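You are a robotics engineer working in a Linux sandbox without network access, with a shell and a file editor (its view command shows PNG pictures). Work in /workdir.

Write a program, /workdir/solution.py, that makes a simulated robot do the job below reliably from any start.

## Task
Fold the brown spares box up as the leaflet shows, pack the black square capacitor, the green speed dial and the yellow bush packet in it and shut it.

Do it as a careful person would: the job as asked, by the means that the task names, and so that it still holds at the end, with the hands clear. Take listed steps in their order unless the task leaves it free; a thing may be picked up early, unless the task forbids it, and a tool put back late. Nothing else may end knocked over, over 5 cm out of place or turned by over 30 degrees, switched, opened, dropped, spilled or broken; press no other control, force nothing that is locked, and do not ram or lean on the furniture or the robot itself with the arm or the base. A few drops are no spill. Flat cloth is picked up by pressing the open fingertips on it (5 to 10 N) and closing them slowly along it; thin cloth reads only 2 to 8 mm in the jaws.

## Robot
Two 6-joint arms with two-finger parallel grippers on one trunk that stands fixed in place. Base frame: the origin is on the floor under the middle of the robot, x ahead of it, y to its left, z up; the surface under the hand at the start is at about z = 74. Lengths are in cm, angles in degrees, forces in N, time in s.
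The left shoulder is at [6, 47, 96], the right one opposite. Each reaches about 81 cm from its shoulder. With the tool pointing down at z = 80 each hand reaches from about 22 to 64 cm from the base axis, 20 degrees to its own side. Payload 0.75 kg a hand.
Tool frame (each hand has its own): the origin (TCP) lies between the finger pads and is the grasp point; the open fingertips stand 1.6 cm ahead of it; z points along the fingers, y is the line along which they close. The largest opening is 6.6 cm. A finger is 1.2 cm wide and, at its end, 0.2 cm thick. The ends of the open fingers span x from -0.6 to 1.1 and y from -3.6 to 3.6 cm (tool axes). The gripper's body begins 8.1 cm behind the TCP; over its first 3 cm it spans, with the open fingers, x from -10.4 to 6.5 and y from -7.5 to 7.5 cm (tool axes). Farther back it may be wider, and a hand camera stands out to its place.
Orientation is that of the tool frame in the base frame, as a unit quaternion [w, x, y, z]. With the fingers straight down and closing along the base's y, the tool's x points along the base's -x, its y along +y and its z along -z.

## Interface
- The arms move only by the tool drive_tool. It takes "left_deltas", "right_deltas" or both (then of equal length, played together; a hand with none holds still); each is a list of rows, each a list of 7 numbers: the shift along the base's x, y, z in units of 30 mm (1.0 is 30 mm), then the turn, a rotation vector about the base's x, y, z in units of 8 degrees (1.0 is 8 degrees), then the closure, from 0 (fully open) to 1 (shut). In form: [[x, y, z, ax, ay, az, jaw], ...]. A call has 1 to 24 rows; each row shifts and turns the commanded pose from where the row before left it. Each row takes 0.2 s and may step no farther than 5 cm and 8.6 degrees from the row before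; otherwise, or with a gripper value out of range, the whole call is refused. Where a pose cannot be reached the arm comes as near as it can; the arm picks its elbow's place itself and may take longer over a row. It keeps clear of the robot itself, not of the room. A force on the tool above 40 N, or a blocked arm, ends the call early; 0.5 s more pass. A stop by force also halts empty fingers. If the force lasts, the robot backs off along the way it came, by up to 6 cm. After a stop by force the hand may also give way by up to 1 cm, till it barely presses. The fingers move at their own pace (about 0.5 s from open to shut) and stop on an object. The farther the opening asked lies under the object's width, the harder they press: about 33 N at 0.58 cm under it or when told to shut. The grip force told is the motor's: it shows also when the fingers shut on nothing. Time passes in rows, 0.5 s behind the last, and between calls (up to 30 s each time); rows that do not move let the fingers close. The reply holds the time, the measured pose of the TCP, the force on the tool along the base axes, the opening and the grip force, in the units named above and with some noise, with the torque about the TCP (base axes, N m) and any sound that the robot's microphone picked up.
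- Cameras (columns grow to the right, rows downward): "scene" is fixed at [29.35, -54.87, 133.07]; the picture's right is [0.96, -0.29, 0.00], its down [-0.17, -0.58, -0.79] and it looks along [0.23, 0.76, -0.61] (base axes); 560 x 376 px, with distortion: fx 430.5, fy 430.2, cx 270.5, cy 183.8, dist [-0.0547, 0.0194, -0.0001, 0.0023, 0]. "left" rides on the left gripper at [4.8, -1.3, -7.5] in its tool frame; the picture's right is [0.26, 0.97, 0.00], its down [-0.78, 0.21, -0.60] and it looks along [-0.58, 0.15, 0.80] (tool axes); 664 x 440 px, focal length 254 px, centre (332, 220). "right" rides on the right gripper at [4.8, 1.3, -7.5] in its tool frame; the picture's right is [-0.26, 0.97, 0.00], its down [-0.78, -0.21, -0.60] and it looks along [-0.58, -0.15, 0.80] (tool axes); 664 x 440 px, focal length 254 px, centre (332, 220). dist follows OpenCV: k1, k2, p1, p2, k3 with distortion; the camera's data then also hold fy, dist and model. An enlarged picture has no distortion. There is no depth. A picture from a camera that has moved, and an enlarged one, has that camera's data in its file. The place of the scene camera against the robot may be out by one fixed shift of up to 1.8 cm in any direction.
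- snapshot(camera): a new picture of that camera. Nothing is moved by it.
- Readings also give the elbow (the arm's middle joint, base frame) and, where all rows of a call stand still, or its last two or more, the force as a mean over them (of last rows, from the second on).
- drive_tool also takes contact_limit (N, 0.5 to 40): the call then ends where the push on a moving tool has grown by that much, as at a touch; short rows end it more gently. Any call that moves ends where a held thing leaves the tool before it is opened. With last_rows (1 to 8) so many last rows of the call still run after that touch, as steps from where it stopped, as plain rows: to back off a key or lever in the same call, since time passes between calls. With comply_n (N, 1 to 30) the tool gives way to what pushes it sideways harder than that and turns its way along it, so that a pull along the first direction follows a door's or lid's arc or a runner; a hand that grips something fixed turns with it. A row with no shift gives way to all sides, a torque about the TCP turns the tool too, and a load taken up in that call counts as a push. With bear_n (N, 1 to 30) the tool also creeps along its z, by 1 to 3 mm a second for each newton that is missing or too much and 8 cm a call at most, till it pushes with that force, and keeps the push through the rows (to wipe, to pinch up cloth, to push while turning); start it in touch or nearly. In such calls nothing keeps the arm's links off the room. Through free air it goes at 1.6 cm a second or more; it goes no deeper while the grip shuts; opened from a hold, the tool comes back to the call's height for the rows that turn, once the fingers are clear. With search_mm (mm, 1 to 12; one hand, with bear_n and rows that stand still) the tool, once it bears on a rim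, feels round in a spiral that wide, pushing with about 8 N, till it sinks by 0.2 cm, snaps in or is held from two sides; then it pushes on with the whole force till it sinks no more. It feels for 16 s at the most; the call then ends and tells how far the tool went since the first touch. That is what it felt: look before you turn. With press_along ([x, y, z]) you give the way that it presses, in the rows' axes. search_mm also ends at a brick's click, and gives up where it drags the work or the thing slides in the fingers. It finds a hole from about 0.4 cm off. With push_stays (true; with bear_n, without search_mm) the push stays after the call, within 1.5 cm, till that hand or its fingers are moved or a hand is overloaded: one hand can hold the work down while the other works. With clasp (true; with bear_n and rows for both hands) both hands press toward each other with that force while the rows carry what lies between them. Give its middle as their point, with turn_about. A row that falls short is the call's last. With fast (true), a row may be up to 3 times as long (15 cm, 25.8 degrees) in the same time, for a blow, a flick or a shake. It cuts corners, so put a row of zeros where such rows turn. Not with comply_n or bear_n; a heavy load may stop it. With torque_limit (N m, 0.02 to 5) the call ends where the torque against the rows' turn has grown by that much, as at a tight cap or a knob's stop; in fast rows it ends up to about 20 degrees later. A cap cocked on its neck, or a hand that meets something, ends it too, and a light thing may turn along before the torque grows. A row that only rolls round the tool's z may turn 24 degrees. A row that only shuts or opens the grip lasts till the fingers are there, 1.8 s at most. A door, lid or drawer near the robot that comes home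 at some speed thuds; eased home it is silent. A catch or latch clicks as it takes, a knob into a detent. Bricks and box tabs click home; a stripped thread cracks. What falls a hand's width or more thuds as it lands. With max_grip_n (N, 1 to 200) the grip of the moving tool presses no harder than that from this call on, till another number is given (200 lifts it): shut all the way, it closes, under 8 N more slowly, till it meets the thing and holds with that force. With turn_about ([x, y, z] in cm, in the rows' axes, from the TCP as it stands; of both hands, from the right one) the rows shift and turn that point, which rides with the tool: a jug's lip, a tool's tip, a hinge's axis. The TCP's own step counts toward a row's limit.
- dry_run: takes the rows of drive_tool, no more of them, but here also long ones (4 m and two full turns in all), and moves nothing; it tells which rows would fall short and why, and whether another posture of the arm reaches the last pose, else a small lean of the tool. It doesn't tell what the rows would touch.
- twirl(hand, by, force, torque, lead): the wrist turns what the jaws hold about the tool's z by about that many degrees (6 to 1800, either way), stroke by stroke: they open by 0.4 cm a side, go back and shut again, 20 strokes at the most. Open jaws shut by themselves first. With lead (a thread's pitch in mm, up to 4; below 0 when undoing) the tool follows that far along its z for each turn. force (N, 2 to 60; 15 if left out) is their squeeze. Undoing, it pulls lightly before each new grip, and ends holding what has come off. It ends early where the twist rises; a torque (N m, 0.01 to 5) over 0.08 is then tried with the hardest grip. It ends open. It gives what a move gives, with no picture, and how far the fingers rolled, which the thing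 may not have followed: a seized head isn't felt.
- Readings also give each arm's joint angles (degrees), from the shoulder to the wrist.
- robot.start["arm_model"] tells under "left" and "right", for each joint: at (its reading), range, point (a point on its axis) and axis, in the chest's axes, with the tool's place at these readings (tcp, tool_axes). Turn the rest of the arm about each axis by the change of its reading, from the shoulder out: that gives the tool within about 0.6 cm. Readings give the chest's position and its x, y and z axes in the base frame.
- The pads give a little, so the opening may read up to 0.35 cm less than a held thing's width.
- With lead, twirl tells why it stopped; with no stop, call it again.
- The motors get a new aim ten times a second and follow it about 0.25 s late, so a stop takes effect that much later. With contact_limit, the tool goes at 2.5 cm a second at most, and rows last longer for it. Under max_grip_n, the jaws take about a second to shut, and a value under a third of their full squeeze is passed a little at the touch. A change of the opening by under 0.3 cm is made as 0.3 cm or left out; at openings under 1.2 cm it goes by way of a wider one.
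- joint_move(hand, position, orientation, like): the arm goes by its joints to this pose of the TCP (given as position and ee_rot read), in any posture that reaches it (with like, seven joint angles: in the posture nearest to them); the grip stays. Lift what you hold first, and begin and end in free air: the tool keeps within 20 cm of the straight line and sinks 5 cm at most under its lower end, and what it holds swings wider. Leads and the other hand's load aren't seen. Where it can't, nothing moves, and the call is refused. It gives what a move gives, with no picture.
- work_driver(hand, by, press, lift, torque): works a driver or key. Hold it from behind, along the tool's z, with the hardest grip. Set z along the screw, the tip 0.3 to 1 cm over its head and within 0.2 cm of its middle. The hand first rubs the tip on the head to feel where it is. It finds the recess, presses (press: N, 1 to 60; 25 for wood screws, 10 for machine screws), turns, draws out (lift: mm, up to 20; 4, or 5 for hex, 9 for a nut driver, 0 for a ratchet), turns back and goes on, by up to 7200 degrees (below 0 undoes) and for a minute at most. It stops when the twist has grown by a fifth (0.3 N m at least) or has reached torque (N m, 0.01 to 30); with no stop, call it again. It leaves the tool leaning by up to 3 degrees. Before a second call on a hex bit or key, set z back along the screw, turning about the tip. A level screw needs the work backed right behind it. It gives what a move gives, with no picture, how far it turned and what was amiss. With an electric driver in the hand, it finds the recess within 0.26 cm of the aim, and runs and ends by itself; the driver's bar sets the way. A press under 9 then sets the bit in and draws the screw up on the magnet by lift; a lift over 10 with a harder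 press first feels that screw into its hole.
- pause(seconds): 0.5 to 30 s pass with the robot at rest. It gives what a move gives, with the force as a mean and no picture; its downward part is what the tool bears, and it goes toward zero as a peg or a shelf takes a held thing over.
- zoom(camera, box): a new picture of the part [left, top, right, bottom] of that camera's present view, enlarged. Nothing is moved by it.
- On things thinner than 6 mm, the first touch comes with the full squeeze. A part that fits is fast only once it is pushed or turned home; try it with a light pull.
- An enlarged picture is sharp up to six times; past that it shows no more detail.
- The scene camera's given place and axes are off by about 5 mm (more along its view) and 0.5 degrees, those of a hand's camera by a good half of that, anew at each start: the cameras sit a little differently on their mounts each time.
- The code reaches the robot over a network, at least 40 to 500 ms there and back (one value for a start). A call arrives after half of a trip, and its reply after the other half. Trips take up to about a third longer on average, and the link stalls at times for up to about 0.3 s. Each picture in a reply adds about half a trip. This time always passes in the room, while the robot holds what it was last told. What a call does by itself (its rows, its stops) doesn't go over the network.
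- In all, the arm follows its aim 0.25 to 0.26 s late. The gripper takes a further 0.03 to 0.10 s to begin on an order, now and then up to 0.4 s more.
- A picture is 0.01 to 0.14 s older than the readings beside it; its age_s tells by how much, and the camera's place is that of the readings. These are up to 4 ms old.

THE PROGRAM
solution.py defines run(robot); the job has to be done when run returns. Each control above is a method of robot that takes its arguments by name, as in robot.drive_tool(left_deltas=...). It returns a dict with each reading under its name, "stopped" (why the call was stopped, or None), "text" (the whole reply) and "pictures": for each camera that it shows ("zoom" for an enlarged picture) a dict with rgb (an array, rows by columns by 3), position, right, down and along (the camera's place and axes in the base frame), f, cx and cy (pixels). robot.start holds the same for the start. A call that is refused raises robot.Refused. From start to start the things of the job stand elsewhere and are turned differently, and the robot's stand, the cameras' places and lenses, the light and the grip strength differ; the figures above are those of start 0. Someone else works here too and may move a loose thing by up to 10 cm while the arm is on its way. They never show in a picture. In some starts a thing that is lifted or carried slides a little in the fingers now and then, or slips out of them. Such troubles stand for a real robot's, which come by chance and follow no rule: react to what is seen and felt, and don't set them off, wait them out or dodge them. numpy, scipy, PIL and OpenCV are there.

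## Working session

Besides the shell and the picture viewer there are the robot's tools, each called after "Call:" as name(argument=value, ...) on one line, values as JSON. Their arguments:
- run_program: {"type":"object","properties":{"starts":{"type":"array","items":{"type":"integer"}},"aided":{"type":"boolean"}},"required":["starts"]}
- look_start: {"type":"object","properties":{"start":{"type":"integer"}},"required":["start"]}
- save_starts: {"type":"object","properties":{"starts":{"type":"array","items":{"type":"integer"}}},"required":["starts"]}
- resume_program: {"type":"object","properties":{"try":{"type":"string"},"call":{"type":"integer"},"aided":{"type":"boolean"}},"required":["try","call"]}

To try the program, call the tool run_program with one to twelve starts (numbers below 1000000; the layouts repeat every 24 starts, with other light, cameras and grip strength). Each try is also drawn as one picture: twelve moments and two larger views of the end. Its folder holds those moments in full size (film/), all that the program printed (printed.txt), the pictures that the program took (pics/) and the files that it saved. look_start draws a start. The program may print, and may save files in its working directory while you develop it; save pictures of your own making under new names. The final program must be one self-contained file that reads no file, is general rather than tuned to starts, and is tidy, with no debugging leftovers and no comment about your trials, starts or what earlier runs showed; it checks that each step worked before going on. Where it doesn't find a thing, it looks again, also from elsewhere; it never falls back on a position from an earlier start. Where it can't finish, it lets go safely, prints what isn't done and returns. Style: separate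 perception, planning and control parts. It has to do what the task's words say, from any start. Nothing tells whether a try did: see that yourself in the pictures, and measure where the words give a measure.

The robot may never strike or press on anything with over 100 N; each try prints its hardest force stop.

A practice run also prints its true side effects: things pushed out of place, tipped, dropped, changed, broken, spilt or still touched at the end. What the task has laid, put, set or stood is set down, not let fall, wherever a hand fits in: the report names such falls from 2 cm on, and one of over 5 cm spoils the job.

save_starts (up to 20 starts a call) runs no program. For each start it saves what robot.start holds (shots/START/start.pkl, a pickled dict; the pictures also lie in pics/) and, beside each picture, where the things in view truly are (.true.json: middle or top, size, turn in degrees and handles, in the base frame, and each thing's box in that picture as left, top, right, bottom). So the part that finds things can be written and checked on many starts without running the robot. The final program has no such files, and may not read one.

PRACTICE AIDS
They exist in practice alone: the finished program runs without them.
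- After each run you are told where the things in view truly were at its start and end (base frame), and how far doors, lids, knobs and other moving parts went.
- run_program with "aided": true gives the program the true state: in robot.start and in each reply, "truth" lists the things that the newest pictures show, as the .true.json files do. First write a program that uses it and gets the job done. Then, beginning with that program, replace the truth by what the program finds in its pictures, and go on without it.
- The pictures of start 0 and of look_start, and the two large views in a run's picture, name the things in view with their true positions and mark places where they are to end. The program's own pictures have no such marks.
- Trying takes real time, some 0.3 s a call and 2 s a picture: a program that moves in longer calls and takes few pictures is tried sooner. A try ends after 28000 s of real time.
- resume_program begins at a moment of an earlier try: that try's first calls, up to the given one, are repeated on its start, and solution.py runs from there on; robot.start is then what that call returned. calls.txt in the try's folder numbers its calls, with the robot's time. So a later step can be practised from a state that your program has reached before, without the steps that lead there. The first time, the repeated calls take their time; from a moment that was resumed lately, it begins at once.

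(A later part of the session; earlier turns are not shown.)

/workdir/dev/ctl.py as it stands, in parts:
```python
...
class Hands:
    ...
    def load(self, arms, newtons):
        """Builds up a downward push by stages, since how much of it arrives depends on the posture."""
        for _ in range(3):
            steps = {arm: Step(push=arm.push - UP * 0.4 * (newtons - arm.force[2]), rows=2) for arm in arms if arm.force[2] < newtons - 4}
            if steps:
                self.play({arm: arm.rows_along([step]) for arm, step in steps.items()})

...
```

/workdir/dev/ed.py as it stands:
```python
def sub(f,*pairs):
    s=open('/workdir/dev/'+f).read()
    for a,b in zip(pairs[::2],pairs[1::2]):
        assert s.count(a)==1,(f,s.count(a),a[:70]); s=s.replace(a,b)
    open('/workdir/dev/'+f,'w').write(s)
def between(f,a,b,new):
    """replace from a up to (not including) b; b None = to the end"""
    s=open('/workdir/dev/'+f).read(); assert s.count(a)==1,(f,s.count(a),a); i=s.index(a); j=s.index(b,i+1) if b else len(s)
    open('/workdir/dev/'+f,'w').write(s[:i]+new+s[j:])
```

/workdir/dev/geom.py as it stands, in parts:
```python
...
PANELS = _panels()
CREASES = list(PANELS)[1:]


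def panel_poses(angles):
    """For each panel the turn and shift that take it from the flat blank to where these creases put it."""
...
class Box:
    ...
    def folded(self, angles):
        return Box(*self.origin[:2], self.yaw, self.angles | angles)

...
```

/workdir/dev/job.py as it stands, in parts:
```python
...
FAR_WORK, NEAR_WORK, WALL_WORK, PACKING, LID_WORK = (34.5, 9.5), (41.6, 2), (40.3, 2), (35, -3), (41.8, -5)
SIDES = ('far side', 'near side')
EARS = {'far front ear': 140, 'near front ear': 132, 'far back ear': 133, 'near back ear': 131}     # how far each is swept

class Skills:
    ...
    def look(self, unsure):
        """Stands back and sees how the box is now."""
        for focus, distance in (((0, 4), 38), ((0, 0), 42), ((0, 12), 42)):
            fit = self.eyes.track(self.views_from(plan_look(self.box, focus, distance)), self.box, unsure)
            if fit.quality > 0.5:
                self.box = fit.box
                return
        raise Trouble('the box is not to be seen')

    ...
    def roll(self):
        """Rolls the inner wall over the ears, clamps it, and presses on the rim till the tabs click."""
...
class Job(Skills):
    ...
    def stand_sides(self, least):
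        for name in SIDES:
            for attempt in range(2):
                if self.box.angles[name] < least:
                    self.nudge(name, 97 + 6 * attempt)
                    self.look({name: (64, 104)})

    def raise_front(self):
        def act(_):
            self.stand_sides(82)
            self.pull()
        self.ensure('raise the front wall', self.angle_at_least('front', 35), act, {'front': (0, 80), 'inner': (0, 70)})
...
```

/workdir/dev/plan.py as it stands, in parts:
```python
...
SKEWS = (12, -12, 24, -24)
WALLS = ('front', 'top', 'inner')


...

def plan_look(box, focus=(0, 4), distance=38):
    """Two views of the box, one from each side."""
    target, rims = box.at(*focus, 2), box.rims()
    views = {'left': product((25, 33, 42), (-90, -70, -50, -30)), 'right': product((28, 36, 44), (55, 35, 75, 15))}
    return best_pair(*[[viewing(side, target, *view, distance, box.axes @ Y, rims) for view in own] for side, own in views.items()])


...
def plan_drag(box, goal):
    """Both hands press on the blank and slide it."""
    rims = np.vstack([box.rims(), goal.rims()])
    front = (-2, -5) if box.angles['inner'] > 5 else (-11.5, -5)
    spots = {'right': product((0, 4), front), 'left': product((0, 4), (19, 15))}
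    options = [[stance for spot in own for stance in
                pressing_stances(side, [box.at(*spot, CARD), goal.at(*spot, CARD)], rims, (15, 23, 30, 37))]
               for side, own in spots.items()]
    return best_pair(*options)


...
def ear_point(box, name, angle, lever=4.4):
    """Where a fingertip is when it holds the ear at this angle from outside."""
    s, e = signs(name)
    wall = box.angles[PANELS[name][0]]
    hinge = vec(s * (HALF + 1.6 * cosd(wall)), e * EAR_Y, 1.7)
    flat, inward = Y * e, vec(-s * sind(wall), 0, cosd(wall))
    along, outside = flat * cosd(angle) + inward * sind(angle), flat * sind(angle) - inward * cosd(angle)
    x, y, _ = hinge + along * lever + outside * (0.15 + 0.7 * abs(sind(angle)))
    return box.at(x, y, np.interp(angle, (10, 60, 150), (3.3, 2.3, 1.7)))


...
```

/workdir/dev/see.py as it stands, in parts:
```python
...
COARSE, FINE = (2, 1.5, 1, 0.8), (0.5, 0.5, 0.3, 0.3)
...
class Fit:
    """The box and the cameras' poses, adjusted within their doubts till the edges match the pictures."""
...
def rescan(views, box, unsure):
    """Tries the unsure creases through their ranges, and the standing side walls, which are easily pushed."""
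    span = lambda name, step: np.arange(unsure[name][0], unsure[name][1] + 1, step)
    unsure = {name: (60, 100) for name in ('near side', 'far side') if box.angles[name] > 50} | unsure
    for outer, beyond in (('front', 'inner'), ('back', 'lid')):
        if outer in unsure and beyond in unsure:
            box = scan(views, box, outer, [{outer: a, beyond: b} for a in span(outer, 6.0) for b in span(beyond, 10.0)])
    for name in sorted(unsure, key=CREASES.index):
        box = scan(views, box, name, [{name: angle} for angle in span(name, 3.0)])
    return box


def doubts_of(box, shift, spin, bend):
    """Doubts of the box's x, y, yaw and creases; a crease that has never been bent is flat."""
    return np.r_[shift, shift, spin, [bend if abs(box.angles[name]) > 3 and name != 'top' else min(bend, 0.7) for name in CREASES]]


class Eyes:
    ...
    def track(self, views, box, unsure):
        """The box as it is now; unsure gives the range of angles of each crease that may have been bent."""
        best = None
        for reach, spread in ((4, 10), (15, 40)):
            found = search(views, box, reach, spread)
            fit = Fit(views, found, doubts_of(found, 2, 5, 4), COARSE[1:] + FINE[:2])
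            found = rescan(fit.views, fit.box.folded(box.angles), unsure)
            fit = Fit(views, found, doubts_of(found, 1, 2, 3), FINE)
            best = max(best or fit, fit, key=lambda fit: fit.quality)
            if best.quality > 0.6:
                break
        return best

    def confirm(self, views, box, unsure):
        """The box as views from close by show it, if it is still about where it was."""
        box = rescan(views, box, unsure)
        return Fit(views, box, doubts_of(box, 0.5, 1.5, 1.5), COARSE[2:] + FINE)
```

```bash
cd /workdir/dev; cat > e.py <<'EOF'
from ed import *
sub('plan.py',"""    front = (-2, -5) if box.angles['inner'] > 5 else (-11.5, -5)
    spots = {'right': product((0, 4), front), 'left': product((0, 4), (19, 15))}""",
"""    front = (-11.5, -5) if box.angles['inner'] < 5 else (-2, -5) if box.angles['front'] < 20 else (2, -1)
    spots = {'right': product((0, 4, -3), front), 'left': product((0, 4), (19, 15, 23))}""",
"def plan_look(box, focus=(0, 4), distance=38):","def plan_look(box, focus, distance):")
sub('job.py',"(((0, 4), 38), ((0, 0), 42), ((0, 12), 42))","(((-2, 4), 40), ((0, 0), 43), ((0, 12), 43))",
"""            self.stand_sides(82)
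            self.roll()""","""            self.stand_sides(85)
            self.roll()""")
EOF
python e.py; cat t2.py; time python t2.py 2>&1 | tail -30; cat s4.py
```

```text
from job import *
import json,glob,time,pickle
for k in range(24):
    b=[t for f in glob.glob(f'/workdir/shots/{k}/pics/*.true.json') for t in json.load(open(f))['things'] if t['name']=='brown spares box'][0]
    box=Box(*b['centre'][:2],b['yaw']); t=time.time(); st=pickle.load(open(f'/workdir/shots/{k}/start.pkl','rb'))
    now={s:Arm(s,st).joints for s in SHOULDER}; o=[]
    goal=Box(*FAR_WORK,box.yaw-np.clip(box.yaw,-28,28))
    try:
        for pair in [plan_look(Box(38,10,0),(0,6),42)]+plan_calibration(box)+[plan_look(box),plan_drag(box,goal),plan_look(goal)]:
            g={s.side:s.start for s in pair}; r=plan_route(now,g,{'left':OPEN,'right':OPEN},box.rims()); now=g
            o.append('%.1f/%d'%(min(s.ease for s in pair),len(r)))
    except Trouble as e: o.append(str(e))
    print(k,*o,'t%.1f'%(time.time()-t))
Traceback (most recent call last):
  File "/workdir/dev/t2.py", line 9, in <module>
    for pair in [plan_look(Box(38,10,0),(0,6),42)]+plan_calibration(box)+[plan_look(box),plan_drag(box,goal),plan_look(goal)]:
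                                                                          ~~~~~~~~~^^^^^
TypeError: plan_look() missing 2 required positional arguments: 'focus' and 'distance'
from s2 import *
import glob,os
from multiprocessing import Pool
short=lambda k:''.join(w[0] for w in k.split()) if ' ' in k else k
def unpack(p):
    a=A(); a.side,a.joints,a.error,a.opening=p['side'],p['joints'],np.zeros(6),p['opening']
    v=View(dict(rgb=cv2.imdecode(p['png'],1),f=p['f'],cx=p['c'][0],cy=p['c'][1],position=p['eye'],along=p['axes'][:,2],down=p['axes'][:,1]),a,np.zeros(6)); v.tell_card(p['hue']); return v
def load(f):
    d=pickle.load(open(f,'rb')); d['views']=[unpack(p) for p in d['views']]; return d
def files(pat,kind='look'):
    return [f for f in sorted(glob.glob(f'/workdir/runs/{pat}/views/*.pkl')) if pickle.load(open(f,'rb'))['kind']==kind]
def at(run,call):
    return min(glob.glob(f'/workdir/runs/{run}*/views/*.pkl'),key=lambda f:abs(int(f[-8:-4])-call))
def picture(v,boxes,half=(165,110),S=2):
    c=v.project(boxes[0].at(0,-2,2))[0]; x0,y0=int(np.clip(c[0]-half[0],0,664-2*half[0])),int(np.clip(c[1]-half[1],0,440-2*half[1]))
    im=cv2.resize(v.rgb,None,fx=S,fy=S,interpolation=cv2.INTER_CUBIC)
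    for b,col in zip(boxes,((0,255,0),(255,0,0))):
        for p in Sight(v,Shape(b)).pixels: cv2.circle(im,tuple(np.int32((p+0.5)*S)),1,col,-1)
    return im[y0*S:(y0+2*half[1])*S,x0*S:(x0+2*half[0])*S]
if __name__=='__main__':
    ims=[]
    for a in sys.argv[1:]:
        d=load(at(*[f(x) for f,x in zip((str,int),a.split(':'))])); t=d['truth']
        fit=Fit(d['views'],t,doubts_of(t,1,2,0.01),FINE)
        ims+=[picture(v,[fit.box]) for v in fit.views]
    save(ims,2)
real	0m0.938s
user	0m0.521s
sys	0m0.092s
```

```bash
cd /workdir/dev; sed -i 's/plan_look(box),/plan_look(box,(-2,4),40),/; s/plan_look(goal)\]/plan_look(goal,(-2,4),40)]/' t2.py; time python t2.py 2>&1 | awk '{print $1,$(NF-3),$(NF-2),$(NF-1),$NF}' | paste - - - -; cat s2.py | head -30
```

```text
0 3.8/1 1.4/1 2.9/1 t1.0	1 2.5/1 1.3/1 2.9/1 t0.7	2 3.9/1 1.4/1 2.8/1 t0.8	3 4.2/1 1.4/1 2.9/1 t0.9
4 3.3/1 1.4/1 2.9/1 t0.9	5 2.6/1 1.4/1 2.9/1 t0.9	6 2.6/1 1.3/1 2.9/1 t0.9	7 2.0/1 1.4/1 2.7/1 t0.9
8 2.1/1 1.5/1 2.9/1 t0.8	9 3.6/1 1.5/1 2.9/1 t0.9	10 2.8/1 1.7/1 2.9/1 t0.9	11 2.4/1 1.3/1 2.9/1 t0.9
12 3.9/1 1.5/1 2.9/1 t0.9	13 2.1/1 1.4/1 2.9/1 t0.9	14 2.2/1 1.3/1 2.9/1 t0.8	15 1.3/1 1.3/1 2.9/1 t0.9
16 2.0/1 1.5/1 2.9/1 t0.9	17 3.3/1 1.3/1 2.9/1 t0.9	18 2.8/1 1.5/1 2.9/1 t0.8	19 2.6/1 1.3/1 2.9/1 t0.8
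20 2.9/1 1.6/1 2.9/1 t0.9	21 4.0/1 1.5/1 2.9/1 t0.9	22 2.9/1 1.4/1 2.9/1 t0.8	23 2.6/1 1.3/1 2.9/1 t0.8
import pickle,time,sys
from see import *
np.set_printoptions(precision=2,suppress=True,linewidth=200)
class A:
    def correct(s,c): s.error=s.error+c
def draw(v,box,S=1):
    im=(255*(v.rgb/255)**0.8*(0.5+0.5*v.clear[...,None])).astype(np.uint8); im=cv2.resize(im,None,fx=S,fy=S,interpolation=cv2.INTER_CUBIC); s=Sight(v,Shape(box))
    if len(s.index):
        o,w=s.matches(0.3)
        for p,k in zip(s.pixels,w/s.weight): cv2.circle(im,tuple(np.int32((p+0.5)*S)),1,(0,255,0) if k>0.5 else (255,0,0),-1)
    return im
def save(ims,cols):
    ims=ims+[ims[0]*0]*(-len(ims)%cols); cv2.imwrite('/workdir/dev/m.png',np.vstack([np.hstack(ims[i:i+cols]) for i in range(0,len(ims),cols)])[...,::-1])
if __name__=='__main__':
  for run in ('071_start13','071_start15'):
    D,b=pickle.load(open(f'/workdir/runs/{run}/D.pkl','rb'))
    for sel in (slice(0,None,4),slice(1,None,4),slice(2,None,4)):
        class Rb:
            def snapshot(s,camera): return {'pictures':{camera:s.d['pic']}}
        arms={s:A() for s in ('left','right')}; rb=Rb(); E=Eyes(rb,arms); V=[]
        for s,a in arms.items(): a.side,a.error,a.opening=s,np.zeros(6),6.6
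        for d in D[sel]:
            rb.d=d; arms[d['side']].joints=d['q']; V.append(E.take(d['side']))
        t=time.time(); box=E.discover([V[1],V[-1]],Box(38,10,0)); t1=time.time()
        new=E.calibrate(V,box); print(np.array(b),np.r_[box.origin[:2],box.yaw],np.r_[new.origin[:2],new.yaw],'t %.1f %.1f'%(t1-t,time.time()-t1),np.array(E.trust))
        for s in arms: print('   ',arms[s].error,E.mounts[s][:3],np.degrees(E.mounts[s][3:]))
real	0m20.879s
user	0m20.653s
sys	0m0.133s
```

Call:
run_program(starts=[3,10,18,5], aided=true)

```text
start 3: the program ran to its end; ended at 831 s after 538 calls; force stops 0; side effects: none; picture: runs/074_start3/film.png
truly, at the start (base frame, cm): brown spares box middle [36.0, 3.7, 74.1], turned 11.0 degrees; black square capacitor middle [59.9, -1.2, 74.9], turned 38.0 degrees; brown spares box inside top [36.0, 3.9, 74.3], turned 11.0 degrees; green speed dial middle [58.4, 29.7, 74.9], turned 133.0 degrees; yellow bush packet middle [55.1, 17.4, 74.9], turned 53.0 degrees; brown spares box front wall middle [38.1, -6.9, 74.1], turned to -0.0 degrees (shut 90.0, open 0.0); brown spares box wall top middle [38.7, -9.9, 74.1], turned to -0.0 degrees (shut 90.0, open 0.0); brown spares box inner wall middle [39.2, -12.8, 74.1], turned to 0.0 degrees (shut 90.0, open 0.0); brown spares box left front ear middle [27.5, -8.9, 74.1], turned to -0.0 degrees (shut 90.0, open 0.0); brown spares box left side middle [25.4, 1.6, 74.1], turned to -0.0 degrees (shut 90.0, open 0.0); brown spares box right lid wing middle [41.5, 26.6, 74.1], turned to 0.0 degrees (shut 90.0, open 0.0); brown spares box right front ear middle [48.7, -4.8, 74.1], turned to -0.0 degrees (shut 90.0, open 0.0); brown spares box lid flap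 middle [30.1, 34.1, 74.1], turned to 0.0 degrees (shut 90.0, open 0.0); brown spares box right side middle [46.7, 5.8, 74.1], turned to -0.0 degrees (shut 90.0, open 0.0); long spacer middle [36.8, 56.5, 78.6], turned 90.0 degrees; brown spares box lid middle [32.0, 24.4, 74.1], turned to 0.0 degrees (shut 90.0, open 0.0)
truly, at the end (base frame, cm): brown spares box middle [41.5, 1.3, 74.2], turned 6.0 degrees; black square capacitor middle [59.9, -1.2, 74.9], turned 38.0 degrees; brown spares box inside top [41.5, 1.5, 74.3], turned 6.0 degrees; green speed dial middle [58.4, 29.7, 74.9], turned 133.0 degrees; yellow bush packet middle [56.2, 17.7, 74.9], turned 58.0 degrees; brown spares box wall top middle [42.2, -6.5, 79.5], turned to 80.7 degrees (shut 90.0, open 0.0); brown spares box left side middle [33.4, 0.5, 76.8], turned to 91.4 degrees (shut 90.0, open 0.0); brown spares box inner wall middle [42.2, -6.1, 76.9], turned to 98.4 degrees (shut 90.0, open 0.0); brown spares box front wall middle [42.3, -6.8, 76.8], turned to 89.5 degrees (shut 90.0, open 0.0); brown spares box right back ear middle [46.0, 9.5, 76.9], turned to 91.6 degrees (shut 90.0, open 0.0); brown spares box left back ear middle [35.5, 8.9, 76.7], turned to 83.5 degrees (shut 90.0, open 0.0); brown spares box lid middle [39.4, 22.4, 74.1], turned to 0.0 degrees (shut 90.0, open 0.0); brown spares box back wall middle [40.4, 12.1, 74.1], turned to -0.0 degrees (shut 90.0, open 0.0); brown spares box right lid wing middle [49.1, 23.6, 74.2], turned to 0.1 degrees (shut 90.0, open 0.0); brown spares box right side middle [49.6, 2.1, 76.8], turned to 88.9 degrees (shut 90.0, open 0.0); brown spares box left lid wing middle [29.7, 21.8, 74.2], turned to 0.1 degrees (shut 90.0, open 0.0)
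truly, parts that move: brown spares box front wall turns from 90 (shut) to 0 (open) degrees: -0 at the start, -1.2 to 90.5 on the way, 89.5 at the end; brown spares box wall top turns from 90 (shut) to 0 (open) degrees: -0 at the start, -2.5 to 82.9 on the way, 80.7 at the end; brown spares box inner wall turns from 90 (shut) to 0 (open) degrees: 0 at the start, 0 to 129.3 on the way, 98.4 at the end; brown spares box left front ear turns from 90 (shut) to 0 (open) degrees: -0 at the start, -71.4 to 159.7 on the way, 89.6 at the end; brown spares box left side turns from 90 (shut) to 0 (open) degrees: -0 at the start, -0 to 158.7 on the way, 91.4 at the end; brown spares box right lid wing turns from 90 (shut) to 0 (open) degrees: 0 at the start, 0 to 0.1 on the way, 0.1 at the end; brown spares box right front ear turns from 90 (shut) to 0 (open) degrees: -0 at the start, -23 to 144 on the way, 89.6 at the end; brown spares box lid flap turns from 90 (shut) to 0 (open) degrees: 0 at the start, 0 to 0.1 on the way, 0.1 at the end

start 10: the program ran to its end; ended at 892 s after 534 calls; force stops 0; side effects: none; picture: runs/074_start10/film.png
truly, at the start (base frame, cm): brown spares box middle [41.6, 16.0, 74.1], turned -23.0 degrees; black square capacitor middle [64.7, 25.5, 74.9], turned 84.0 degrees; brown spares box inside top [41.7, 16.1, 74.3], turned -23.0 degrees; green speed dial middle [61.8, 10.0, 74.9], turned -155.0 degrees; yellow bush packet middle [63.3, -2.4, 74.9], turned 51.0 degrees; brown spares box left back ear middle [35.9, 30.1, 74.1], turned to 0.0 degrees (shut 90.0, open 0.0); brown spares box left lid wing middle [41.0, 39.6, 74.1], turned to 0.0 degrees (shut 90.0, open 0.0); brown spares box back wall middle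 [45.8, 26.0, 74.1], turned to -0.0 degrees (shut 90.0, open 0.0); brown spares box lid middle [49.9, 35.4, 74.1], turned to 0.0 degrees (shut 90.0, open 0.0); brown spares box left side middle [31.7, 20.2, 74.1], turned to -0.0 degrees (shut 90.0, open 0.0); brown spares box lid flap middle [53.7, 44.5, 74.1], turned to 0.0 degrees (shut 90.0, open 0.0); long spacer middle [41.8, 56.5, 78.6], turned 90.0 degrees; brown spares box right lid wing middle [59.0, 31.9, 74.1], turned to 0.0 degrees (shut 90.0, open 0.0); brown spares box right back ear middle [55.8, 21.7, 74.1], turned to 0.0 degrees (shut 90.0, open 0.0); brass thumb nut middle [36.8, 56.5, 75.5], turned 90.0 degrees; brown spares box inner wall middle [35.1, 0.6, 74.1], turned to -0.0 degrees (shut 90.0, open 0.0)
truly, at the end (base frame, cm): brown spares box middle [41.4, 0.4, 74.2], turned -3.0 degrees; black square capacitor middle [64.7, 25.5, 74.9], turned 84.0 degrees; brown spares box inside top [41.4, 0.5, 74.3], turned -3.0 degrees; green speed dial middle [61.8, 10.0, 74.9], turned -155.0 degrees; yellow bush packet middle [63.3, -2.4, 74.9], turned 51.0 degrees; brown spares box wall top middle [41.0, -7.5, 79.5], turned to 79.0 degrees (shut 90.0, open 0.0); brown spares box left front ear middle [35.7, -7.2, 76.9], turned to 89.6 degrees (shut 90.0, open 0.0); brown spares box inner wall middle [41.0, -7.1, 77.0], turned to 100.0 degrees (shut 90.0, open 0.0); brown spares box front wall middle [40.9, -7.8, 76.8], turned to 89.6 degrees (shut 90.0, open 0.0); brown spares box left side middle [33.2, 0.8, 76.8], turned to 88.8 degrees (shut 90.0, open 0.0); brown spares box right back ear middle [47.0, 8.2, 76.9], turned to 85.6 degrees (shut 90.0, open 0.0); brown spares box left back ear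 middle [36.5, 8.6, 76.9], turned to 87.0 degrees (shut 90.0, open 0.0); brown spares box lid middle [42.4, 21.5, 74.1], turned to 0.0 degrees (shut 90.0, open 0.0); brown spares box back wall middle [41.9, 11.2, 74.2], turned to -0.0 degrees (shut 90.0, open 0.0); brown spares box right side middle [49.6, 0.0, 76.8], turned to 88.8 degrees (shut 90.0, open 0.0); brown spares box right lid wing middle [52.1, 21.3, 74.2], turned to 0.1 degrees (shut 90.0, open 0.0)
truly, parts that move: brown spares box left back ear turns from 90 (shut) to 0 (open) degrees: 0 at the start, -33.5 to 149.1 on the way, 87 at the end; brown spares box left lid wing turns from 90 (shut) to 0 (open) degrees: 0 at the start, 0 to 0.1 on the way, 0.1 at the end; brown spares box back wall turns from 90 (shut) to 0 (open) degrees: -0 at the start, -1.6 to -0 on the way, -0 at the end; brown spares box lid turns from 90 (shut) to 0 (open) degrees: 0 at the start, -0.2 to 0 on the way, 0 at the end; brown spares box left side turns from 90 (shut) to 0 (open) degrees: -0 at the start, -0 to 148.1 on the way, 88.8 at the end; brown spares box lid flap turns from 90 (shut) to 0 (open) degrees: 0 at the start, 0 to 0 on the way, 0 at the end; brown spares box right lid wing turns from 90 (shut) to 0 (open) degrees: 0 at the start, 0 to 0.1 on the way, 0.1 at the end; brown spares box right back ear turns from 90 (shut) to 0 (open) degrees: 0 at the start, -22.7 to 145.1 on the way, 85.6 at the end

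start 18: the program ran to its end; ended at 752 s after 499 calls; force stops 0; side effects: none; picture: runs/074_start18/film.png
truly, at the start (base frame, cm): brown spares box middle [36.1, 19.3, 74.1], turned -17.0 degrees; black square capacitor middle [56.9, 13.3, 74.9], turned 2.0 degrees; brown spares box inside top [36.2, 19.4, 74.3], turned -17.0 degrees; green speed dial middle [61.8, 1.2, 74.9], turned 131.0 degrees; yellow bush packet middle [51.6, 1.0, 74.9], turned -152.0 degrees; brown spares box inner wall middle [31.3, 3.2, 74.1], turned to -0.0 degrees (shut 90.0, open 0.0); brown spares box back wall middle [39.2, 29.7, 74.1], turned to -0.0 degrees (shut 90.0, open 0.0); brown spares box wall top middle [32.2, 6.0, 74.1], turned to -0.0 degrees (shut 90.0, open 0.0); brown spares box lid middle [42.2, 39.5, 74.1], turned to 0.0 degrees (shut 90.0, open 0.0); brown spares box left back ear middle [28.9, 32.7, 74.1], turned to 0.0 degrees (shut 90.0, open 0.0); brown spares box right front ear middle [43.4, 5.9, 74.1], turned to -0.0 degrees (shut 90.0, open 0.0); brown spares box left lid wing middle [32.9, 42.6, 74.1], turned to 0.0 degrees (shut 90.0, open 0.0); brown spares box front wall middle [33.0, 8.9, 74.1], turned to -0.0 degrees (shut 90.0, open 0.0); brown spares box right back ear middle [49.6, 26.5, 74.1], turned to 0.0 degrees (shut 90.0, open 0.0); brown spares box right lid wing middle [51.6, 37.1, 74.1], turned to 0.0 degrees (shut 90.0, open 0.0); small folded blue t-shirt middle [40.0, -32.0, 77.1], turned -89.0 degrees
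truly, at the end (base frame, cm): brown spares box middle [44.3, 1.4, 74.2], turned 7.0 degrees; black square capacitor middle [56.9, 13.3, 74.9], turned 2.0 degrees; brown spares box inside top [44.3, 1.6, 74.3], turned 7.0 degrees; green speed dial middle [61.8, 1.2, 74.9], turned 131.0 degrees; yellow bush packet middle [56.1, -7.8, 74.9], turned -156.0 degrees; brown spares box wall top middle [45.3, -6.4, 79.5], turned to 78.9 degrees (shut 90.0, open 0.0); brown spares box left front ear middle [40.1, -7.0, 76.9], turned to 89.6 degrees (shut 90.0, open 0.0); brown spares box left side middle [36.2, 0.4, 76.8], turned to 89.0 degrees (shut 90.0, open 0.0); brown spares box inner wall middle [45.2, -6.0, 77.0], turned to 100.2 degrees (shut 90.0, open 0.0); brown spares box right back ear middle [48.6, 9.9, 76.9], turned to 87.0 degrees (shut 90.0, open 0.0); brown spares box front wall middle [45.3, -6.7, 76.8], turned to 89.6 degrees (shut 90.0, open 0.0); brown spares box left back ear middle [38.1, 8.7, 76.9], turned to 86.5 degrees (shut 90.0, open 0.0); brown spares box lid middle [41.8, 22.4, 74.1], turned to 0.0 degrees (shut 90.0, open 0.0); brown spares box right lid wing middle [51.4, 23.9, 74.2], turned to 0.1 degrees (shut 90.0, open 0.0); brown spares box back wall middle [43.0, 12.1, 74.1], turned to -0.0 degrees (shut 90.0, open 0.0); brown spares box left lid wing middle [32.1, 21.5, 74.2], turned to 0.1 degrees (shut 90.0, open 0.0)
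truly, parts that move: brown spares box inner wall turns from 90 (shut) to 0 (open) degrees: -0 at the start, -0 to 127.8 on the way, 100.2 at the end; brown spares box back wall turns from 90 (shut) to 0 (open) degrees: -0 at the start, -1.4 to 0.1 on the way, -0 at the end; brown spares box wall top turns from 90 (shut) to 0 (open) degrees: -0 at the start, -2.6 to 80.6 on the way, 78.9 at the end; brown spares box lid turns from 90 (shut) to 0 (open) degrees: 0 at the start, -0.1 to 0 on the way, 0 at the end; brown spares box left back ear turns from 90 (shut) to 0 (open) degrees: 0 at the start, -38.2 to 147 on the way, 86.5 at the end; brown spares box right front ear turns from 90 (shut) to 0 (open) degrees: -0 at the start, -24.9 to 141.7 on the way, 89.6 at the end; brown spares box left lid wing turns from 90 (shut) to 0 (open) degrees: 0 at the start, 0 to 0.1 on the way, 0.1 at the end; brown spares box front wall turns from 90 (shut) to 0 (open) degrees: -0 at the start, -0 to 90.5 on the way, 89.6 at the end

start 5: the program ran to its end; ended at 735 s after 505 calls; force stops 0; side effects: none; picture: runs/074_start5/film.png
truly, at the start (base frame, cm): brown spares box middle [35.5, 11.4, 74.1], turned -15.0 degrees; black square capacitor middle [59.7, 15.3, 74.9], turned 88.0 degrees; brown spares box inside top [35.6, 11.6, 74.3], turned -15.0 degrees; green speed dial middle [51.5, -2.9, 74.9], turned -29.0 degrees; yellow bush packet middle [60.4, 26.6, 74.9], turned -21.0 degrees; brown spares box lid middle [40.9, 31.9, 74.1], turned to 0.0 degrees (shut 90.0, open 0.0); brown spares box left lid wing middle [31.5, 34.7, 74.1], turned to 0.0 degrees (shut 90.0, open 0.0); brown spares box lid flap middle [43.4, 41.4, 74.1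], turned to 0.0 degrees (shut 90.0, open 0.0); brown spares box back wall middle [38.3, 21.9, 74.1], turned to -0.0 degrees (shut 90.0, open 0.0); brown spares box right lid wing middle [50.4, 29.7, 74.1], turned to 0.0 degrees (shut 90.0, open 0.0); brown spares box wall top middle [32.0, -1.9, 74.1], turned to -0.0 degrees (shut 90.0, open 0.0); brown spares box inner wall middle [31.3, -4.8, 74.1], turned to -0.0 degrees (shut 90.0, open 0.0); brown spares box front wall middle [32.8, 1.0, 74.1], turned to -0.0 degrees (shut 90.0, open 0.0); brown spares box left back ear middle [27.8, 24.6, 74.1], turned to 0.0 degrees (shut 90.0, open 0.0); long spacer middle [36.8, 56.5, 78.6], turned 90.0 degrees; brown spares box right front ear middle [43.3, -1.7, 74.1], turned to -0.0 degrees (shut 90.0, open 0.0)
truly, at the end (base frame, cm): brown spares box middle [43.3, 2.2, 74.2], turned 1.0 degrees; black square capacitor middle [59.7, 15.3, 74.9], turned 88.0 degrees; brown spares box inside top [43.3, 2.3, 74.3], turned 1.0 degrees; green speed dial middle [54.3, -3.1, 74.9], turned -23.0 degrees; yellow bush packet middle [60.4, 26.6, 74.9], turned -21.0 degrees; brown spares box wall top middle [43.5, -5.7, 79.5], turned to 79.6 degrees (shut 90.0, open 0.0); brown spares box inner wall middle [43.5, -5.3, 77.0], turned to 99.5 degrees (shut 90.0, open 0.0); brown spares box left side middle [35.2, 2.0, 76.8], turned to 90.9 degrees (shut 90.0, open 0.0); brown spares box right back ear middle [48.5, 10.6, 76.9], turned to 79.0 degrees (shut 90.0, open 0.0); brown spares box front wall middle [43.5, -6.0, 76.8], turned to 89.6 degrees (shut 90.0, open 0.0); brown spares box left back ear middle [38.0, 10.0, 76.8], turned to 88.1 degrees (shut 90.0, open 0.0); brown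 spares box lid middle [43.0, 23.3, 74.1], turned to 0.0 degrees (shut 90.0, open 0.0); brown spares box back wall middle [43.1, 13.0, 74.1], turned to -0.0 degrees (shut 90.0, open 0.0); brown spares box right lid wing middle [52.7, 23.8, 74.2], turned to 0.1 degrees (shut 90.0, open 0.0); brown spares box left lid wing middle [33.2, 23.5, 74.2], turned to 0.1 degrees (shut 90.0, open 0.0); brown spares box lid flap middle [42.8, 33.1, 74.2], turned to 0.1 degrees (shut 90.0, open 0.0)
truly, parts that move: brown spares box lid turns from 90 (shut) to 0 (open) degrees: 0 at the start, 0 to 0 on the way, 0 at the end; brown spares box left lid wing turns from 90 (shut) to 0 (open) degrees: 0 at the start, 0 to 0.1 on the way, 0.1 at the end; brown spares box lid flap turns from 90 (shut) to 0 (open) degrees: 0 at the start, 0 to 0.1 on the way, 0.1 at the end; brown spares box back wall turns from 90 (shut) to 0 (open) degrees: -0 at the start, -2 to -0 on the way, -0 at the end; brown spares box right lid wing turns from 90 (shut) to 0 (open) degrees: 0 at the start, 0 to 0.1 on the way, 0.1 at the end; brown spares box wall top turns from 90 (shut) to 0 (open) degrees: -0 at the start, -1.3 to 81.3 on the way, 79.6 at the end; brown spares box inner wall turns from 90 (shut) to 0 (open) degrees: -0 at the start, -0 to 133.2 on the way, 99.5 at the end; brown spares box front wall turns from 90 (shut) to 0 (open) degrees: -0 at the start, -0 to 90.5 on the way, 89.6 at the end
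```

```bash
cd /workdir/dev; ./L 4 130
```

```text
## runs/074_start10
offset [-0.4  0.6] [ 0.1  0.2  0.5 -1.9  0.5  2.7] [-1.  -0.2  0.1  4.1 -0.2 -0.5]
L 42s c25 q0.98/257 (41.2,16.6,-23) 
> fold far side 152 10 > drag L 80s c46 q0.97/230 (34.9,10.3,-5) 
G 123s c77 q0.92/62 (35.0,10.8,-3) fs=9(-6) 
G 155s c98 q0.92/61 (35.0,10.9,-3) fs=34(-7) 
L 188s c111 q0.97/215 (34.8,11.3,0) fs=86 ffe=-9(+3) fbe=-9(+6) 
> fold inner G 231s c142 q0.90/70 (35.1,11.4,1) inner=27(+3) fbe=-9(+6) 
L 239s c148 q0.97/211 (35.0,11.4,1) inner=27 fbe=-9(+6) 
> fold near side 152 10 > drag L 275s c168 q0.98/234 (41.4,3.1,0) fbe=-9(+6) 
G 322s c200 q0.59/73 (41.8,3.1,1) ns=40(+8) fs=85(-4) fbe=-9(+6) 
L 357s c213 q0.80/251 (41.9,3.2,1) ns=88(+4) nfe=-16(+4) nbe=-16 fbe=-9(+6) 
> fold_ear far front ear 140 G 370s c224 q0.75/53 (41.9,3.1,1) ns=88(+11) fs=85(-7) fbe=-9(+6) MISS
L 410s c246 q0.87/259 (40.1,2.1,-11) ns=88(+4) fs=84 ffe=10 
> fold_ear far front ear 150 > drag L 442s c267 q0.84/287 (39.8,2.4,-5) 
G 446s c270 q0.86/122 (39.8,2.4,-5) ns=88(+11) MISS
G 458s c278 q0.78/72 (40.0,2.2,-5) ns=88(+11) MISS
L 498s c298 q0.85/298 (40.0,2.1,-5) fs=73 ffe=98(+5) 
> fold_ear near front ear 132 L 549s c328 q0.79/269 (40.7,2.4,-5) ns=76(+3) nfe=89(+5) ffe=98(+4) 
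> fold_ear far back ear 133 L 602s c359 q0.82/261 (40.7,2.3,-5) nfe=89(+5) fs=78 fbe=86 
> fold_ear near back ear 131 L 654s c390 q0.82/249 (40.9,1.9,-5) ns=77(+4) nfe=89(+4) nbe=87 
> nudge far side 97 L 689s c414 q0.81/249 (40.6,2.0,-3) ns=77(+5) nfe=89(+4) fs=86 
> pull G 708s c427 q0.66/45 (40.7,1.9,-3) ns=77(+13) nfe=89(+4) fs=86(+13) MISS
L 756s c451 q0.80/223 (40.7,1.7,-4) front=46(+3) inner=28(-7) 
> nudge near side 97 L 793s c475 q0.88/243 (40.8,1.8,-4) inner=28(-7) ns=88 
> roll TXT 875.8 ['heard: click, click']
L 892s c534 q0.85/216 (41.0,1.0,-3) front=90 top=79 inner=100 fs=89 ffe=90 
END 891.9
## runs/074_start18
offset [-0.4  0.7] [ 0.8  0.6 -0.1 -4.5  1.2  0.3] [ 0.4  0.4 -0.1  0.9 -1.7 -2.7]
L 37s c25 q0.97/260 (35.7,20.0,-17) 
> fold far side 152 10 > drag L 69s c45 q0.98/256 (34.5,10.4,-2) 
G 107s c76 q0.93/62 (34.6,10.9,-1) fs=9 
G 136s c96 q0.93/63 (34.5,11.0,0) fs=37(-7) 
L 167s c109 q0.96/230 (34.4,11.4,2) fs=86 ffe=-10(+5) fbe=-10(+4) 
> fold inner G 203s c139 q0.90/72 (34.7,11.3,3) inner=27(-3) fs=86(-8) ffe=-10(+5) 
L 210s c145 q0.96/240 (34.6,11.4,3) inner=27 ffe=-10(+5) 
> fold near side 152 10 > drag L 241s c164 q0.96/236 (41.7,3.3,1) 
G 286s c197 q0.81/81 (42.1,3.2,3) ns=40 fs=86(-8) 
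L 320s c210 q0.79/255 (42.1,3.2,3) ns=88 nfe=-19(+6) nbe=-19 
> fold_ear far front ear 140 G 333s c220 q0.36/45 (42.1,3.1,3)[0.6 0.  0.5] ns=88(+10) nfe=-19(+6) MISS
L 370s c240 q0.76/259 (42.1,3.2,2) ns=88(+5) fs=76 ffe=84(+5) 
> fold_ear near front ear 132 L 416s c270 q0.85/287 (43.3,3.6,3) ns=76(+5) nfe=90(-4) ffe=84(+5) 
> fold_ear far back ear 133 G 431s c282 q0.63/77 (43.3,3.6,3) ns=76(+14) fs=76(-7) ffe=84(+5) MISS
L 466s c301 q0.83/268 (43.3,3.5,3) ns=76(+7) fs=78 ffe=84(+5) fbe=87 
> fold_ear near back ear 131 L 514s c331 q0.89/269 (43.6,2.9,3) ns=77(+5) nbe=87 ffe=84(+5) 
> nudge far side 97 G 518s c334 q0.47/76 (43.6,2.9,3) ns=77(+16) ffe=84(+5) MISS
L 546s c355 q0.86/269 (43.5,2.9,4) ns=77(+5) fs=86 ffe=84(+5) 
> pull G 559s c367 q0.87/34 (43.6,2.8,4) ns=77(-17) ffe=84(+5) MISS
L 600s c391 q0.88/247 (43.8,2.7,4) front=47 inner=28(+5) ns=77(+5) 
> nudge far side 97 G 605s c394 q0.81/67 (43.8,2.7,4) inner=28(+5) ns=77(+16) MISS
G 614s c401 q0.73/29 (43.9,2.7,4) inner=28(+5) ns=77(+16) MISS
L 631s c414 q0.83/249 (43.6,2.9,6) inner=28(+5) ns=77(+4) fs=86 
> nudge near side 97 L 667s c441 q0.79/236 (43.7,3.0,6) inner=28(+5) ns=89(+4) 
> roll TXT 739.1 ['heard: click, click']
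L 752s c499 q0.76/223 (43.9,2.1,7) front=90 top=79 inner=100(-5) ffe=90 
END 751.7
## runs/074_start3
offset [-0.1 -0.2] [-0.5  0.  -0.4  1.9  0.5  1.3] [ 0.8  0.4 -0.  -2.6 -0.5  3.3]
L 47s c27 q0.98/257 (35.9,3.5,11) 
> fold far side 152 10 > drag L 75s c46 q0.98/255 (34.9,9.0,2) 
G 113s c76 q0.93/63 (34.9,9.5,3) fs=10 
G 140s c95 q0.93/64 (34.9,9.6,4) fs=34(-7) 
L 172s c108 q0.98/257 (35.0,9.9,4) fs=86 ffe=-9(+6) fbe=-9 
> fold inner G 211s c141 q0.93/78 (35.2,9.9,6) inner=28(-4) fs=86(-7) ffe=-9(+6) 
L 218s c147 q0.98/253 (35.2,9.9,6) inner=28(-7) ffe=-9(+6) 
> fold near side 152 10 > drag L 247s c166 q0.98/239 (42.2,2.8,2) inner=28(-7) ffe=-9(+6) 
G 292s c200 q0.72/78 (42.5,2.8,3) inner=28(-7) ns=38(+4) fs=85(-10) ffe=-9(+6) MISS
L 326s c213 q0.79/273 (42.6,2.9,2) ns=94(+3) nfe=-40 nbe=-40 
> fold_ear far front ear 140 L 379s c247 q0.80/283 (42.6,2.9,2) fs=72 ffe=85 
> fold_ear near front ear 132 G 392s c258 q0.70/84 (42.7,2.7,2) fs=72(+11) MISS
L 427s c277 q0.78/277 (44.9,4.8,4) ns=86 nfe=29 fbe=-6 
> fold_ear near front ear 142 > drag L 454s c296 q0.84/281 (41.0,2.2,2) 
L 501s c326 q0.84/286 (41.1,2.3,2) ns=83(+3) nfe=95(+3) 
> fold_ear far back ear 133 G 504s c329 q0.71/70 (41.1,2.3,2) ns=83(+10) MISS
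G 516s c339 q0.58/45 (41.3,2.5,2) ns=83(+10) MISS
L 551s c360 q0.81/299 (41.3,2.6,2) fs=73 fbe=92 
> fold_ear near back ear 131 L 600s c390 q0.87/277 (41.7,1.8,3) inner=28(+5) ns=80(+3) nbe=89 
> nudge far side 97 G 617s c403 q0.72/16 (41.8,2.0,3) inner=28(+4) ns=80(+10) fs=73(-6) MISS
L 637s c416 q0.88/275 (41.6,2.2,5) inner=28(+5) fs=86 
> pull L 700s c453 q0.85/240 (41.8,1.9,5) front=46 inner=28(-3) ns=80(+4) 
> nudge near side 97 L 734s c479 q0.91/245 (41.7,1.9,4) ns=92(+3) 
> roll TXT 810.9 ['heard: click, click']
L 831s c538 q0.80/251 (41.4,1.1,6) front=90 top=81 inner=98 nfe=90 nbe=84(+4) fs=89 ffe=90 
END 830.7
## runs/074_start5
offset [ 0. -0.] [ 0.4  0.4 -0.1  0.4 -0.8 -2.8] [-0.1  0.2 -0.1  0.1  0.2  1. ]
L 42s c27 q0.98/265 (35.5,11.4,-15) 
> fold far side 152 10 > drag L 75s c50 q0.98/265 (34.9,9.8,-2) 
G 114s c83 q0.93/62 (34.9,10.2,-1) fs=9(-6) 
G 145s c107 q0.92/61 (35.0,10.3,-1) fs=46 
L 175s c120 q0.96/249 (34.7,10.5,2) fs=86 ffe=-11 fbe=-11(+8) 
> fold inner G 213s c153 q0.83/72 (34.9,10.5,3) inner=26 fbe=-11(+8) 
L 220s c159 q0.97/245 (34.8,10.6,3) inner=26 fbe=-11(+8) 
> fold near side 152 10 > drag G 226s c162 q0.96/108 (34.8,10.6,3) fs=86(-20) fbe=-11(+8) MISS
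L 257s c181 q0.96/245 (41.9,2.9,1) fbe=-11(+9) 
G 297s c212 q0.84/83 (42.3,2.9,2) ns=36(+3) fs=86(+4) fbe=-11(+9) 
L 330s c226 q0.77/270 (42.4,3.0,2) ns=90(+5) nfe=-26 nbe=-26 fbe=-11(+9) 
> fold_ear far front ear 140 L 378s c261 q0.80/279 (42.5,2.9,2) ns=90(+4) fs=75 ffe=88(+5) fbe=-11(+9) 
> fold_ear near front ear 132 G 382s c264 q0.74/120 (42.5,2.9,2) fs=75(+15) ffe=88(+5) fbe=-11(+9) MISS
G 391s c272 q0.69/78 (42.7,2.7,2) fs=75(+12) ffe=88(+5) MISS
L 424s c291 q0.88/304 (43.0,2.9,1) ns=80(+5) nfe=91 ffe=88(+5) 
> fold_ear far back ear 133 G 427s c294 q0.81/114 (43.0,2.9,1) ns=80(+13) ffe=88(+5) MISS
G 438s c303 q0.63/41 (43.0,2.9,1) ns=80(+16) ffe=88(+5) MISS
L 472s c324 q0.83/291 (42.9,2.7,1) ns=80(+5) fs=74 ffe=88(+4) fbe=89 
> fold_ear near back ear 131 L 520s c355 q0.88/278 (43.2,2.3,1) ns=80(+5) nbe=89 ffe=88(+5) 
> nudge far side 97 G 524s c358 q0.49/85 (43.2,2.3,1) ns=80(+10) ffe=88(+4) MISS
G 535s c368 q0.30/36 (43.2,2.4,1) ns=80(+16) fs=74(-6) ffe=88(+5) MISS
L 552s c381 q0.84/269 (42.8,2.2,2) ns=80(+5) fs=87 ffe=88(+5) 
> pull G 570s c395 q0.87/34 (42.9,2.2,2) ns=80(+4) fs=87(-18) ffe=88(+5) MISS
L 615s c420 q0.86/255 (42.8,2.3,2) front=43(+3) inner=27(-6) ns=80(+4) ffe=88(+5) 
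> nudge near side 97 G 628s c431 q0.88/36 (42.9,2.4,2) inner=27(-6) ns=80(-4) fs=87(-15) ffe=88(+5) MISS
L 646s c445 q0.81/238 (42.9,2.5,2) inner=27(-6) ns=91(+4) ffe=88(+5) 
> roll TXT 720.4 ['heard: click, click']
L 735s c505 q0.84/237 (43.3,2.2,1) front=90 top=80 inner=100(-3) ns=91(+4) fbe=79(+9) 
END 734.7
```

```bash
cd /workdir/dev; ./M 074_start10 224 240 110; echo; ./M 074_start3 258 272 110
```

```text
225 r[12.3 -10.7 4.4] F[2 0 1] w6.6 box=(42.4,2.5,1)
226 r[12.3 -10.7 3.4] F[1 1 3] w6.6 
227 r[12.4 -11.3 2.9] F[-3 -2 0] w6.6 
228 r[12.5 -11.2 3.2] F[-8 -4 2] w6.6 
229 r[8.4 -12.3 3] F[7 4 -2] w6.6 ffe=2
230 r[7.4 -12.3 3.1] F[8 5 -3] w5.5 fs=90 ffe=13
231 r[6.7 -12.3 3] F[7 3 -2] w4.5 fs=95 ffe=20
232 r[6.5 -12.3 2.9] F[4 -1 2] w3.6 ffe=21 box=(42.3,2.5,0)
233 r[6.5 -12 2.7] F[5 -4 4] w3.6 
234 r[6.7 -11.5 2.2] F[0 -8 3] w3.6 ffe=22
235 r[6.9 -10.7 1.8] F[-2 -10 3] w3.6 fs=94 ffe=25
236 r[7.4 -9.6 1.5] F[-1 -12 1] w3.6 ffe=30
237 r[8.1 -8 1.7] F[0 -10 4] w3.6 fs=98 ffe=13 box=(42.4,2.6,1)
239 r[6.9 -12.6 3.4] F[-3 -1 -0] w3.5 fs=84 ffe=10 box=(40.6,1.4,-11)
240 r[6.9 -12.5 8.4] F[0 1 -2] w3.5 

259 r[-13.6 -7.8 4.2] F[0 0 2] w6.6 
260 r[-13.7 -7.8 3.2] F[0 1 1] w6.6 
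261 r[-8.4 -12.2 3.2] F[-3 -2 1] w6.6 nfe=-6 box=(42.9,2.9,2)
262 r[-7.3 -12.1 3.2] F[-3 -3 1] w5.4 nfe=9
263 r[-6.3 -11.7 2.8] F[-8 -7 6] w4.3 front=-1 ns=96 nfe=23
264 r[-5.3 -11.2 2.3] F[-10 -10 9] w3.5 top=1 ns=97 nfe=24 box=(43.5,3.3,5)
265 r[-4.4 -10.6 2] F[-12 -15 9] w3.6 front=0 ns=95 nfe=25 fbe=-8 box=(44.3,3.8,6)
266 r[-3.4 -9.2 2.1] F[-5 -9 2] w3.5 ns=92 nfe=63 box=(44.4,3.9,7)
267 r[-2.8 -8.6 1.9] F[-11 -18 8] w3.5 nfe=65 fs=73 fbe=-6 box=(44.8,4.4,6)
268 r[-2.6 -8 1.8] F[-10 -20 12] w3.5 nfe=67 box=(45.2,5.0,5)
270 r[-6.9 -12.6 2.8] F[4 3 -2] w3.5 ns=86 nfe=29
271 r[-6.9 -12.6 9] F[1 -0 -3] w3.5 box=(45.2,4.9,5)
272 l[4 4.6 7.8] F[1 -0 -3] w0.0 box=(45.0,5.0,4)
```

```bash
cd /workdir/dev; python s4.py 074_start5:355 074_start18:331
```

```text
(no output)
```

View /workdir/dev/m.png

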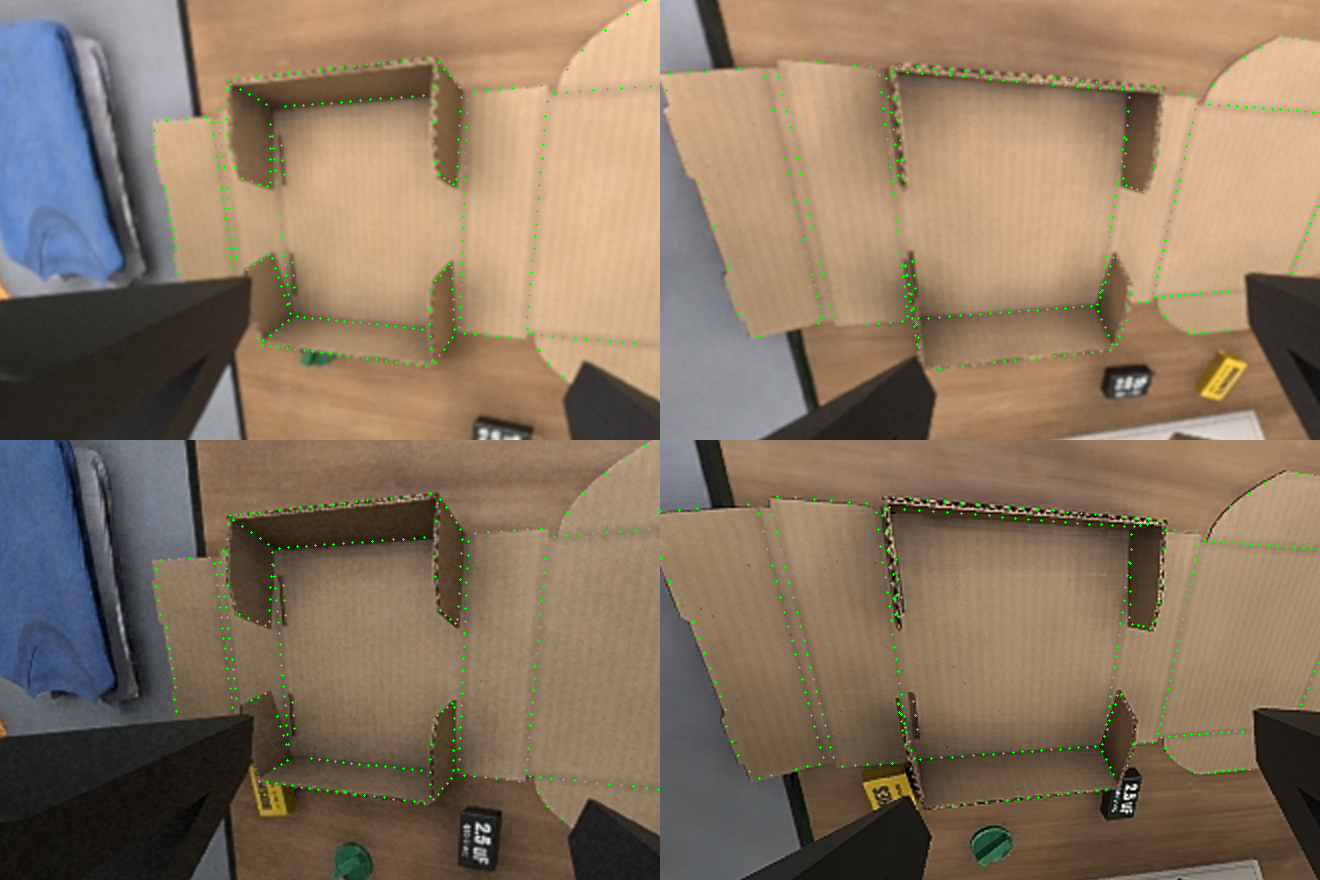

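```bash
cd /workdir/dev
cat > e.py <<'EOF'
from ed import *
sub('plan.py',"np.interp(angle, (10, 60, 150), (3.3, 2.3, 1.7))","np.interp(angle, (0, 35, 70, 150), (2.7, 3.0, 2.5, 1.7))")
sub('see.py','''    """Tries the unsure creases through their ranges, and the standing side walls, which are easily pushed."""''','''    """Tries the unsure creases through their ranges."""''',
"""    unsure = {name: (60, 100) for name in ('near side', 'far side') if box.angles[name] > 50} | unsure
    for outer""","    for outer",
"""        best = None
        for reach, spread in ((4, 10), (15, 40)):""","""        best, unsure = None, {name: (60, 100) for name in SIDES if box.angles[name] > 50} | unsure
        for reach, spread in ((4, 10), (15, 40)):""",
"""        return Fit(views, box, doubts_of(box, 0.5, 1.5, 1.5), COARSE[2:] + FINE)""",
"""        fit = Fit(views, box, doubts_of(box, 0.5, 1.5, 1.5), COARSE[2:] + FINE)
        fit.box = fit.box.folded({name: angle for name, angle in box.angles.items() if name not in unsure})
        return fit""")
sub('job.py',"SIDES = ('far side', 'near side')\n","")
sub('geom.py',"CREASES = list(PANELS)[1:]\n","CREASES = list(PANELS)[1:]\nSIDES = ('far side', 'near side')\nWALLS = ('front', 'top', 'inner')\n")
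sub('plan.py',"WALLS = ('front', 'top', 'inner')\n","")
EOF
python e.py
python - <<'EOF'
import json,glob,collections
N=collections.defaultdict(list)
for f in glob.glob('/workdir/shots/*/pics/*.true.json'):
    for t in json.load(open(f))['things']:
        if not t['name'].startswith('brown'): N[t['name']].append(t)
for k,v in N.items():
    c=[t.get('centre') or t.get('top') for t in v]
    print(k,len(v),[min(p[i] for p in c) for i in range(2)],[max(p[i] for p in c) for i in range(2)],{tuple(t.get('size',())) for t in v}.__iter__().__next__(),len({tuple(t.get('size',())) for t in v}))
print(N['green speed dial'][0]); print(N['black square capacitor'][0])
EOF
```

```text
black square capacitor 72 [51.4, -1.2] [68.1, 31.6] (5.6, 3.0, 1.9) 1
green speed dial 72 [51.5, -13.1] [63.8, 29.7] (4.0, 4.0, 1.9) 1
yellow bush packet 72 [50.8, -9.2] [64.0, 27.4] (5.0, 3.2, 1.8) 1
long spacer 21 [36.8, 51.5] [41.8, 61.5] (1.3, 1.3, 7.6) 1
brass thumb nut 6 [36.8, 51.5] [36.8, 56.5] (2.2, 2.2, 1.5) 1
small folded blue t-shirt 15 [40.0, -32.0] [40.0, -32.0] (18.9, 22.9, 2.1) 1
small folded grey t-shirt 3 [40.3, -31.5] [40.3, -31.5] (18.9, 22.9, 2.1) 1
{'name': 'green speed dial', 'centre': [58.4, 29.7, 74.9], 'size': [4.0, 4.0, 1.9], 'yaw': 133.0, 'tilt': 0, 'foot_top_z': [74.0, 75.9], 'box': [263, 143, 273, 153]}
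{'name': 'black square capacitor', 'centre': [59.9, -1.2, 74.9], 'size': [5.6, 3.0, 1.9], 'yaw': 38.0, 'tilt': 0, 'foot_top_z': [74.0, 75.9], 'box': [329, 185, 338, 199]}
```

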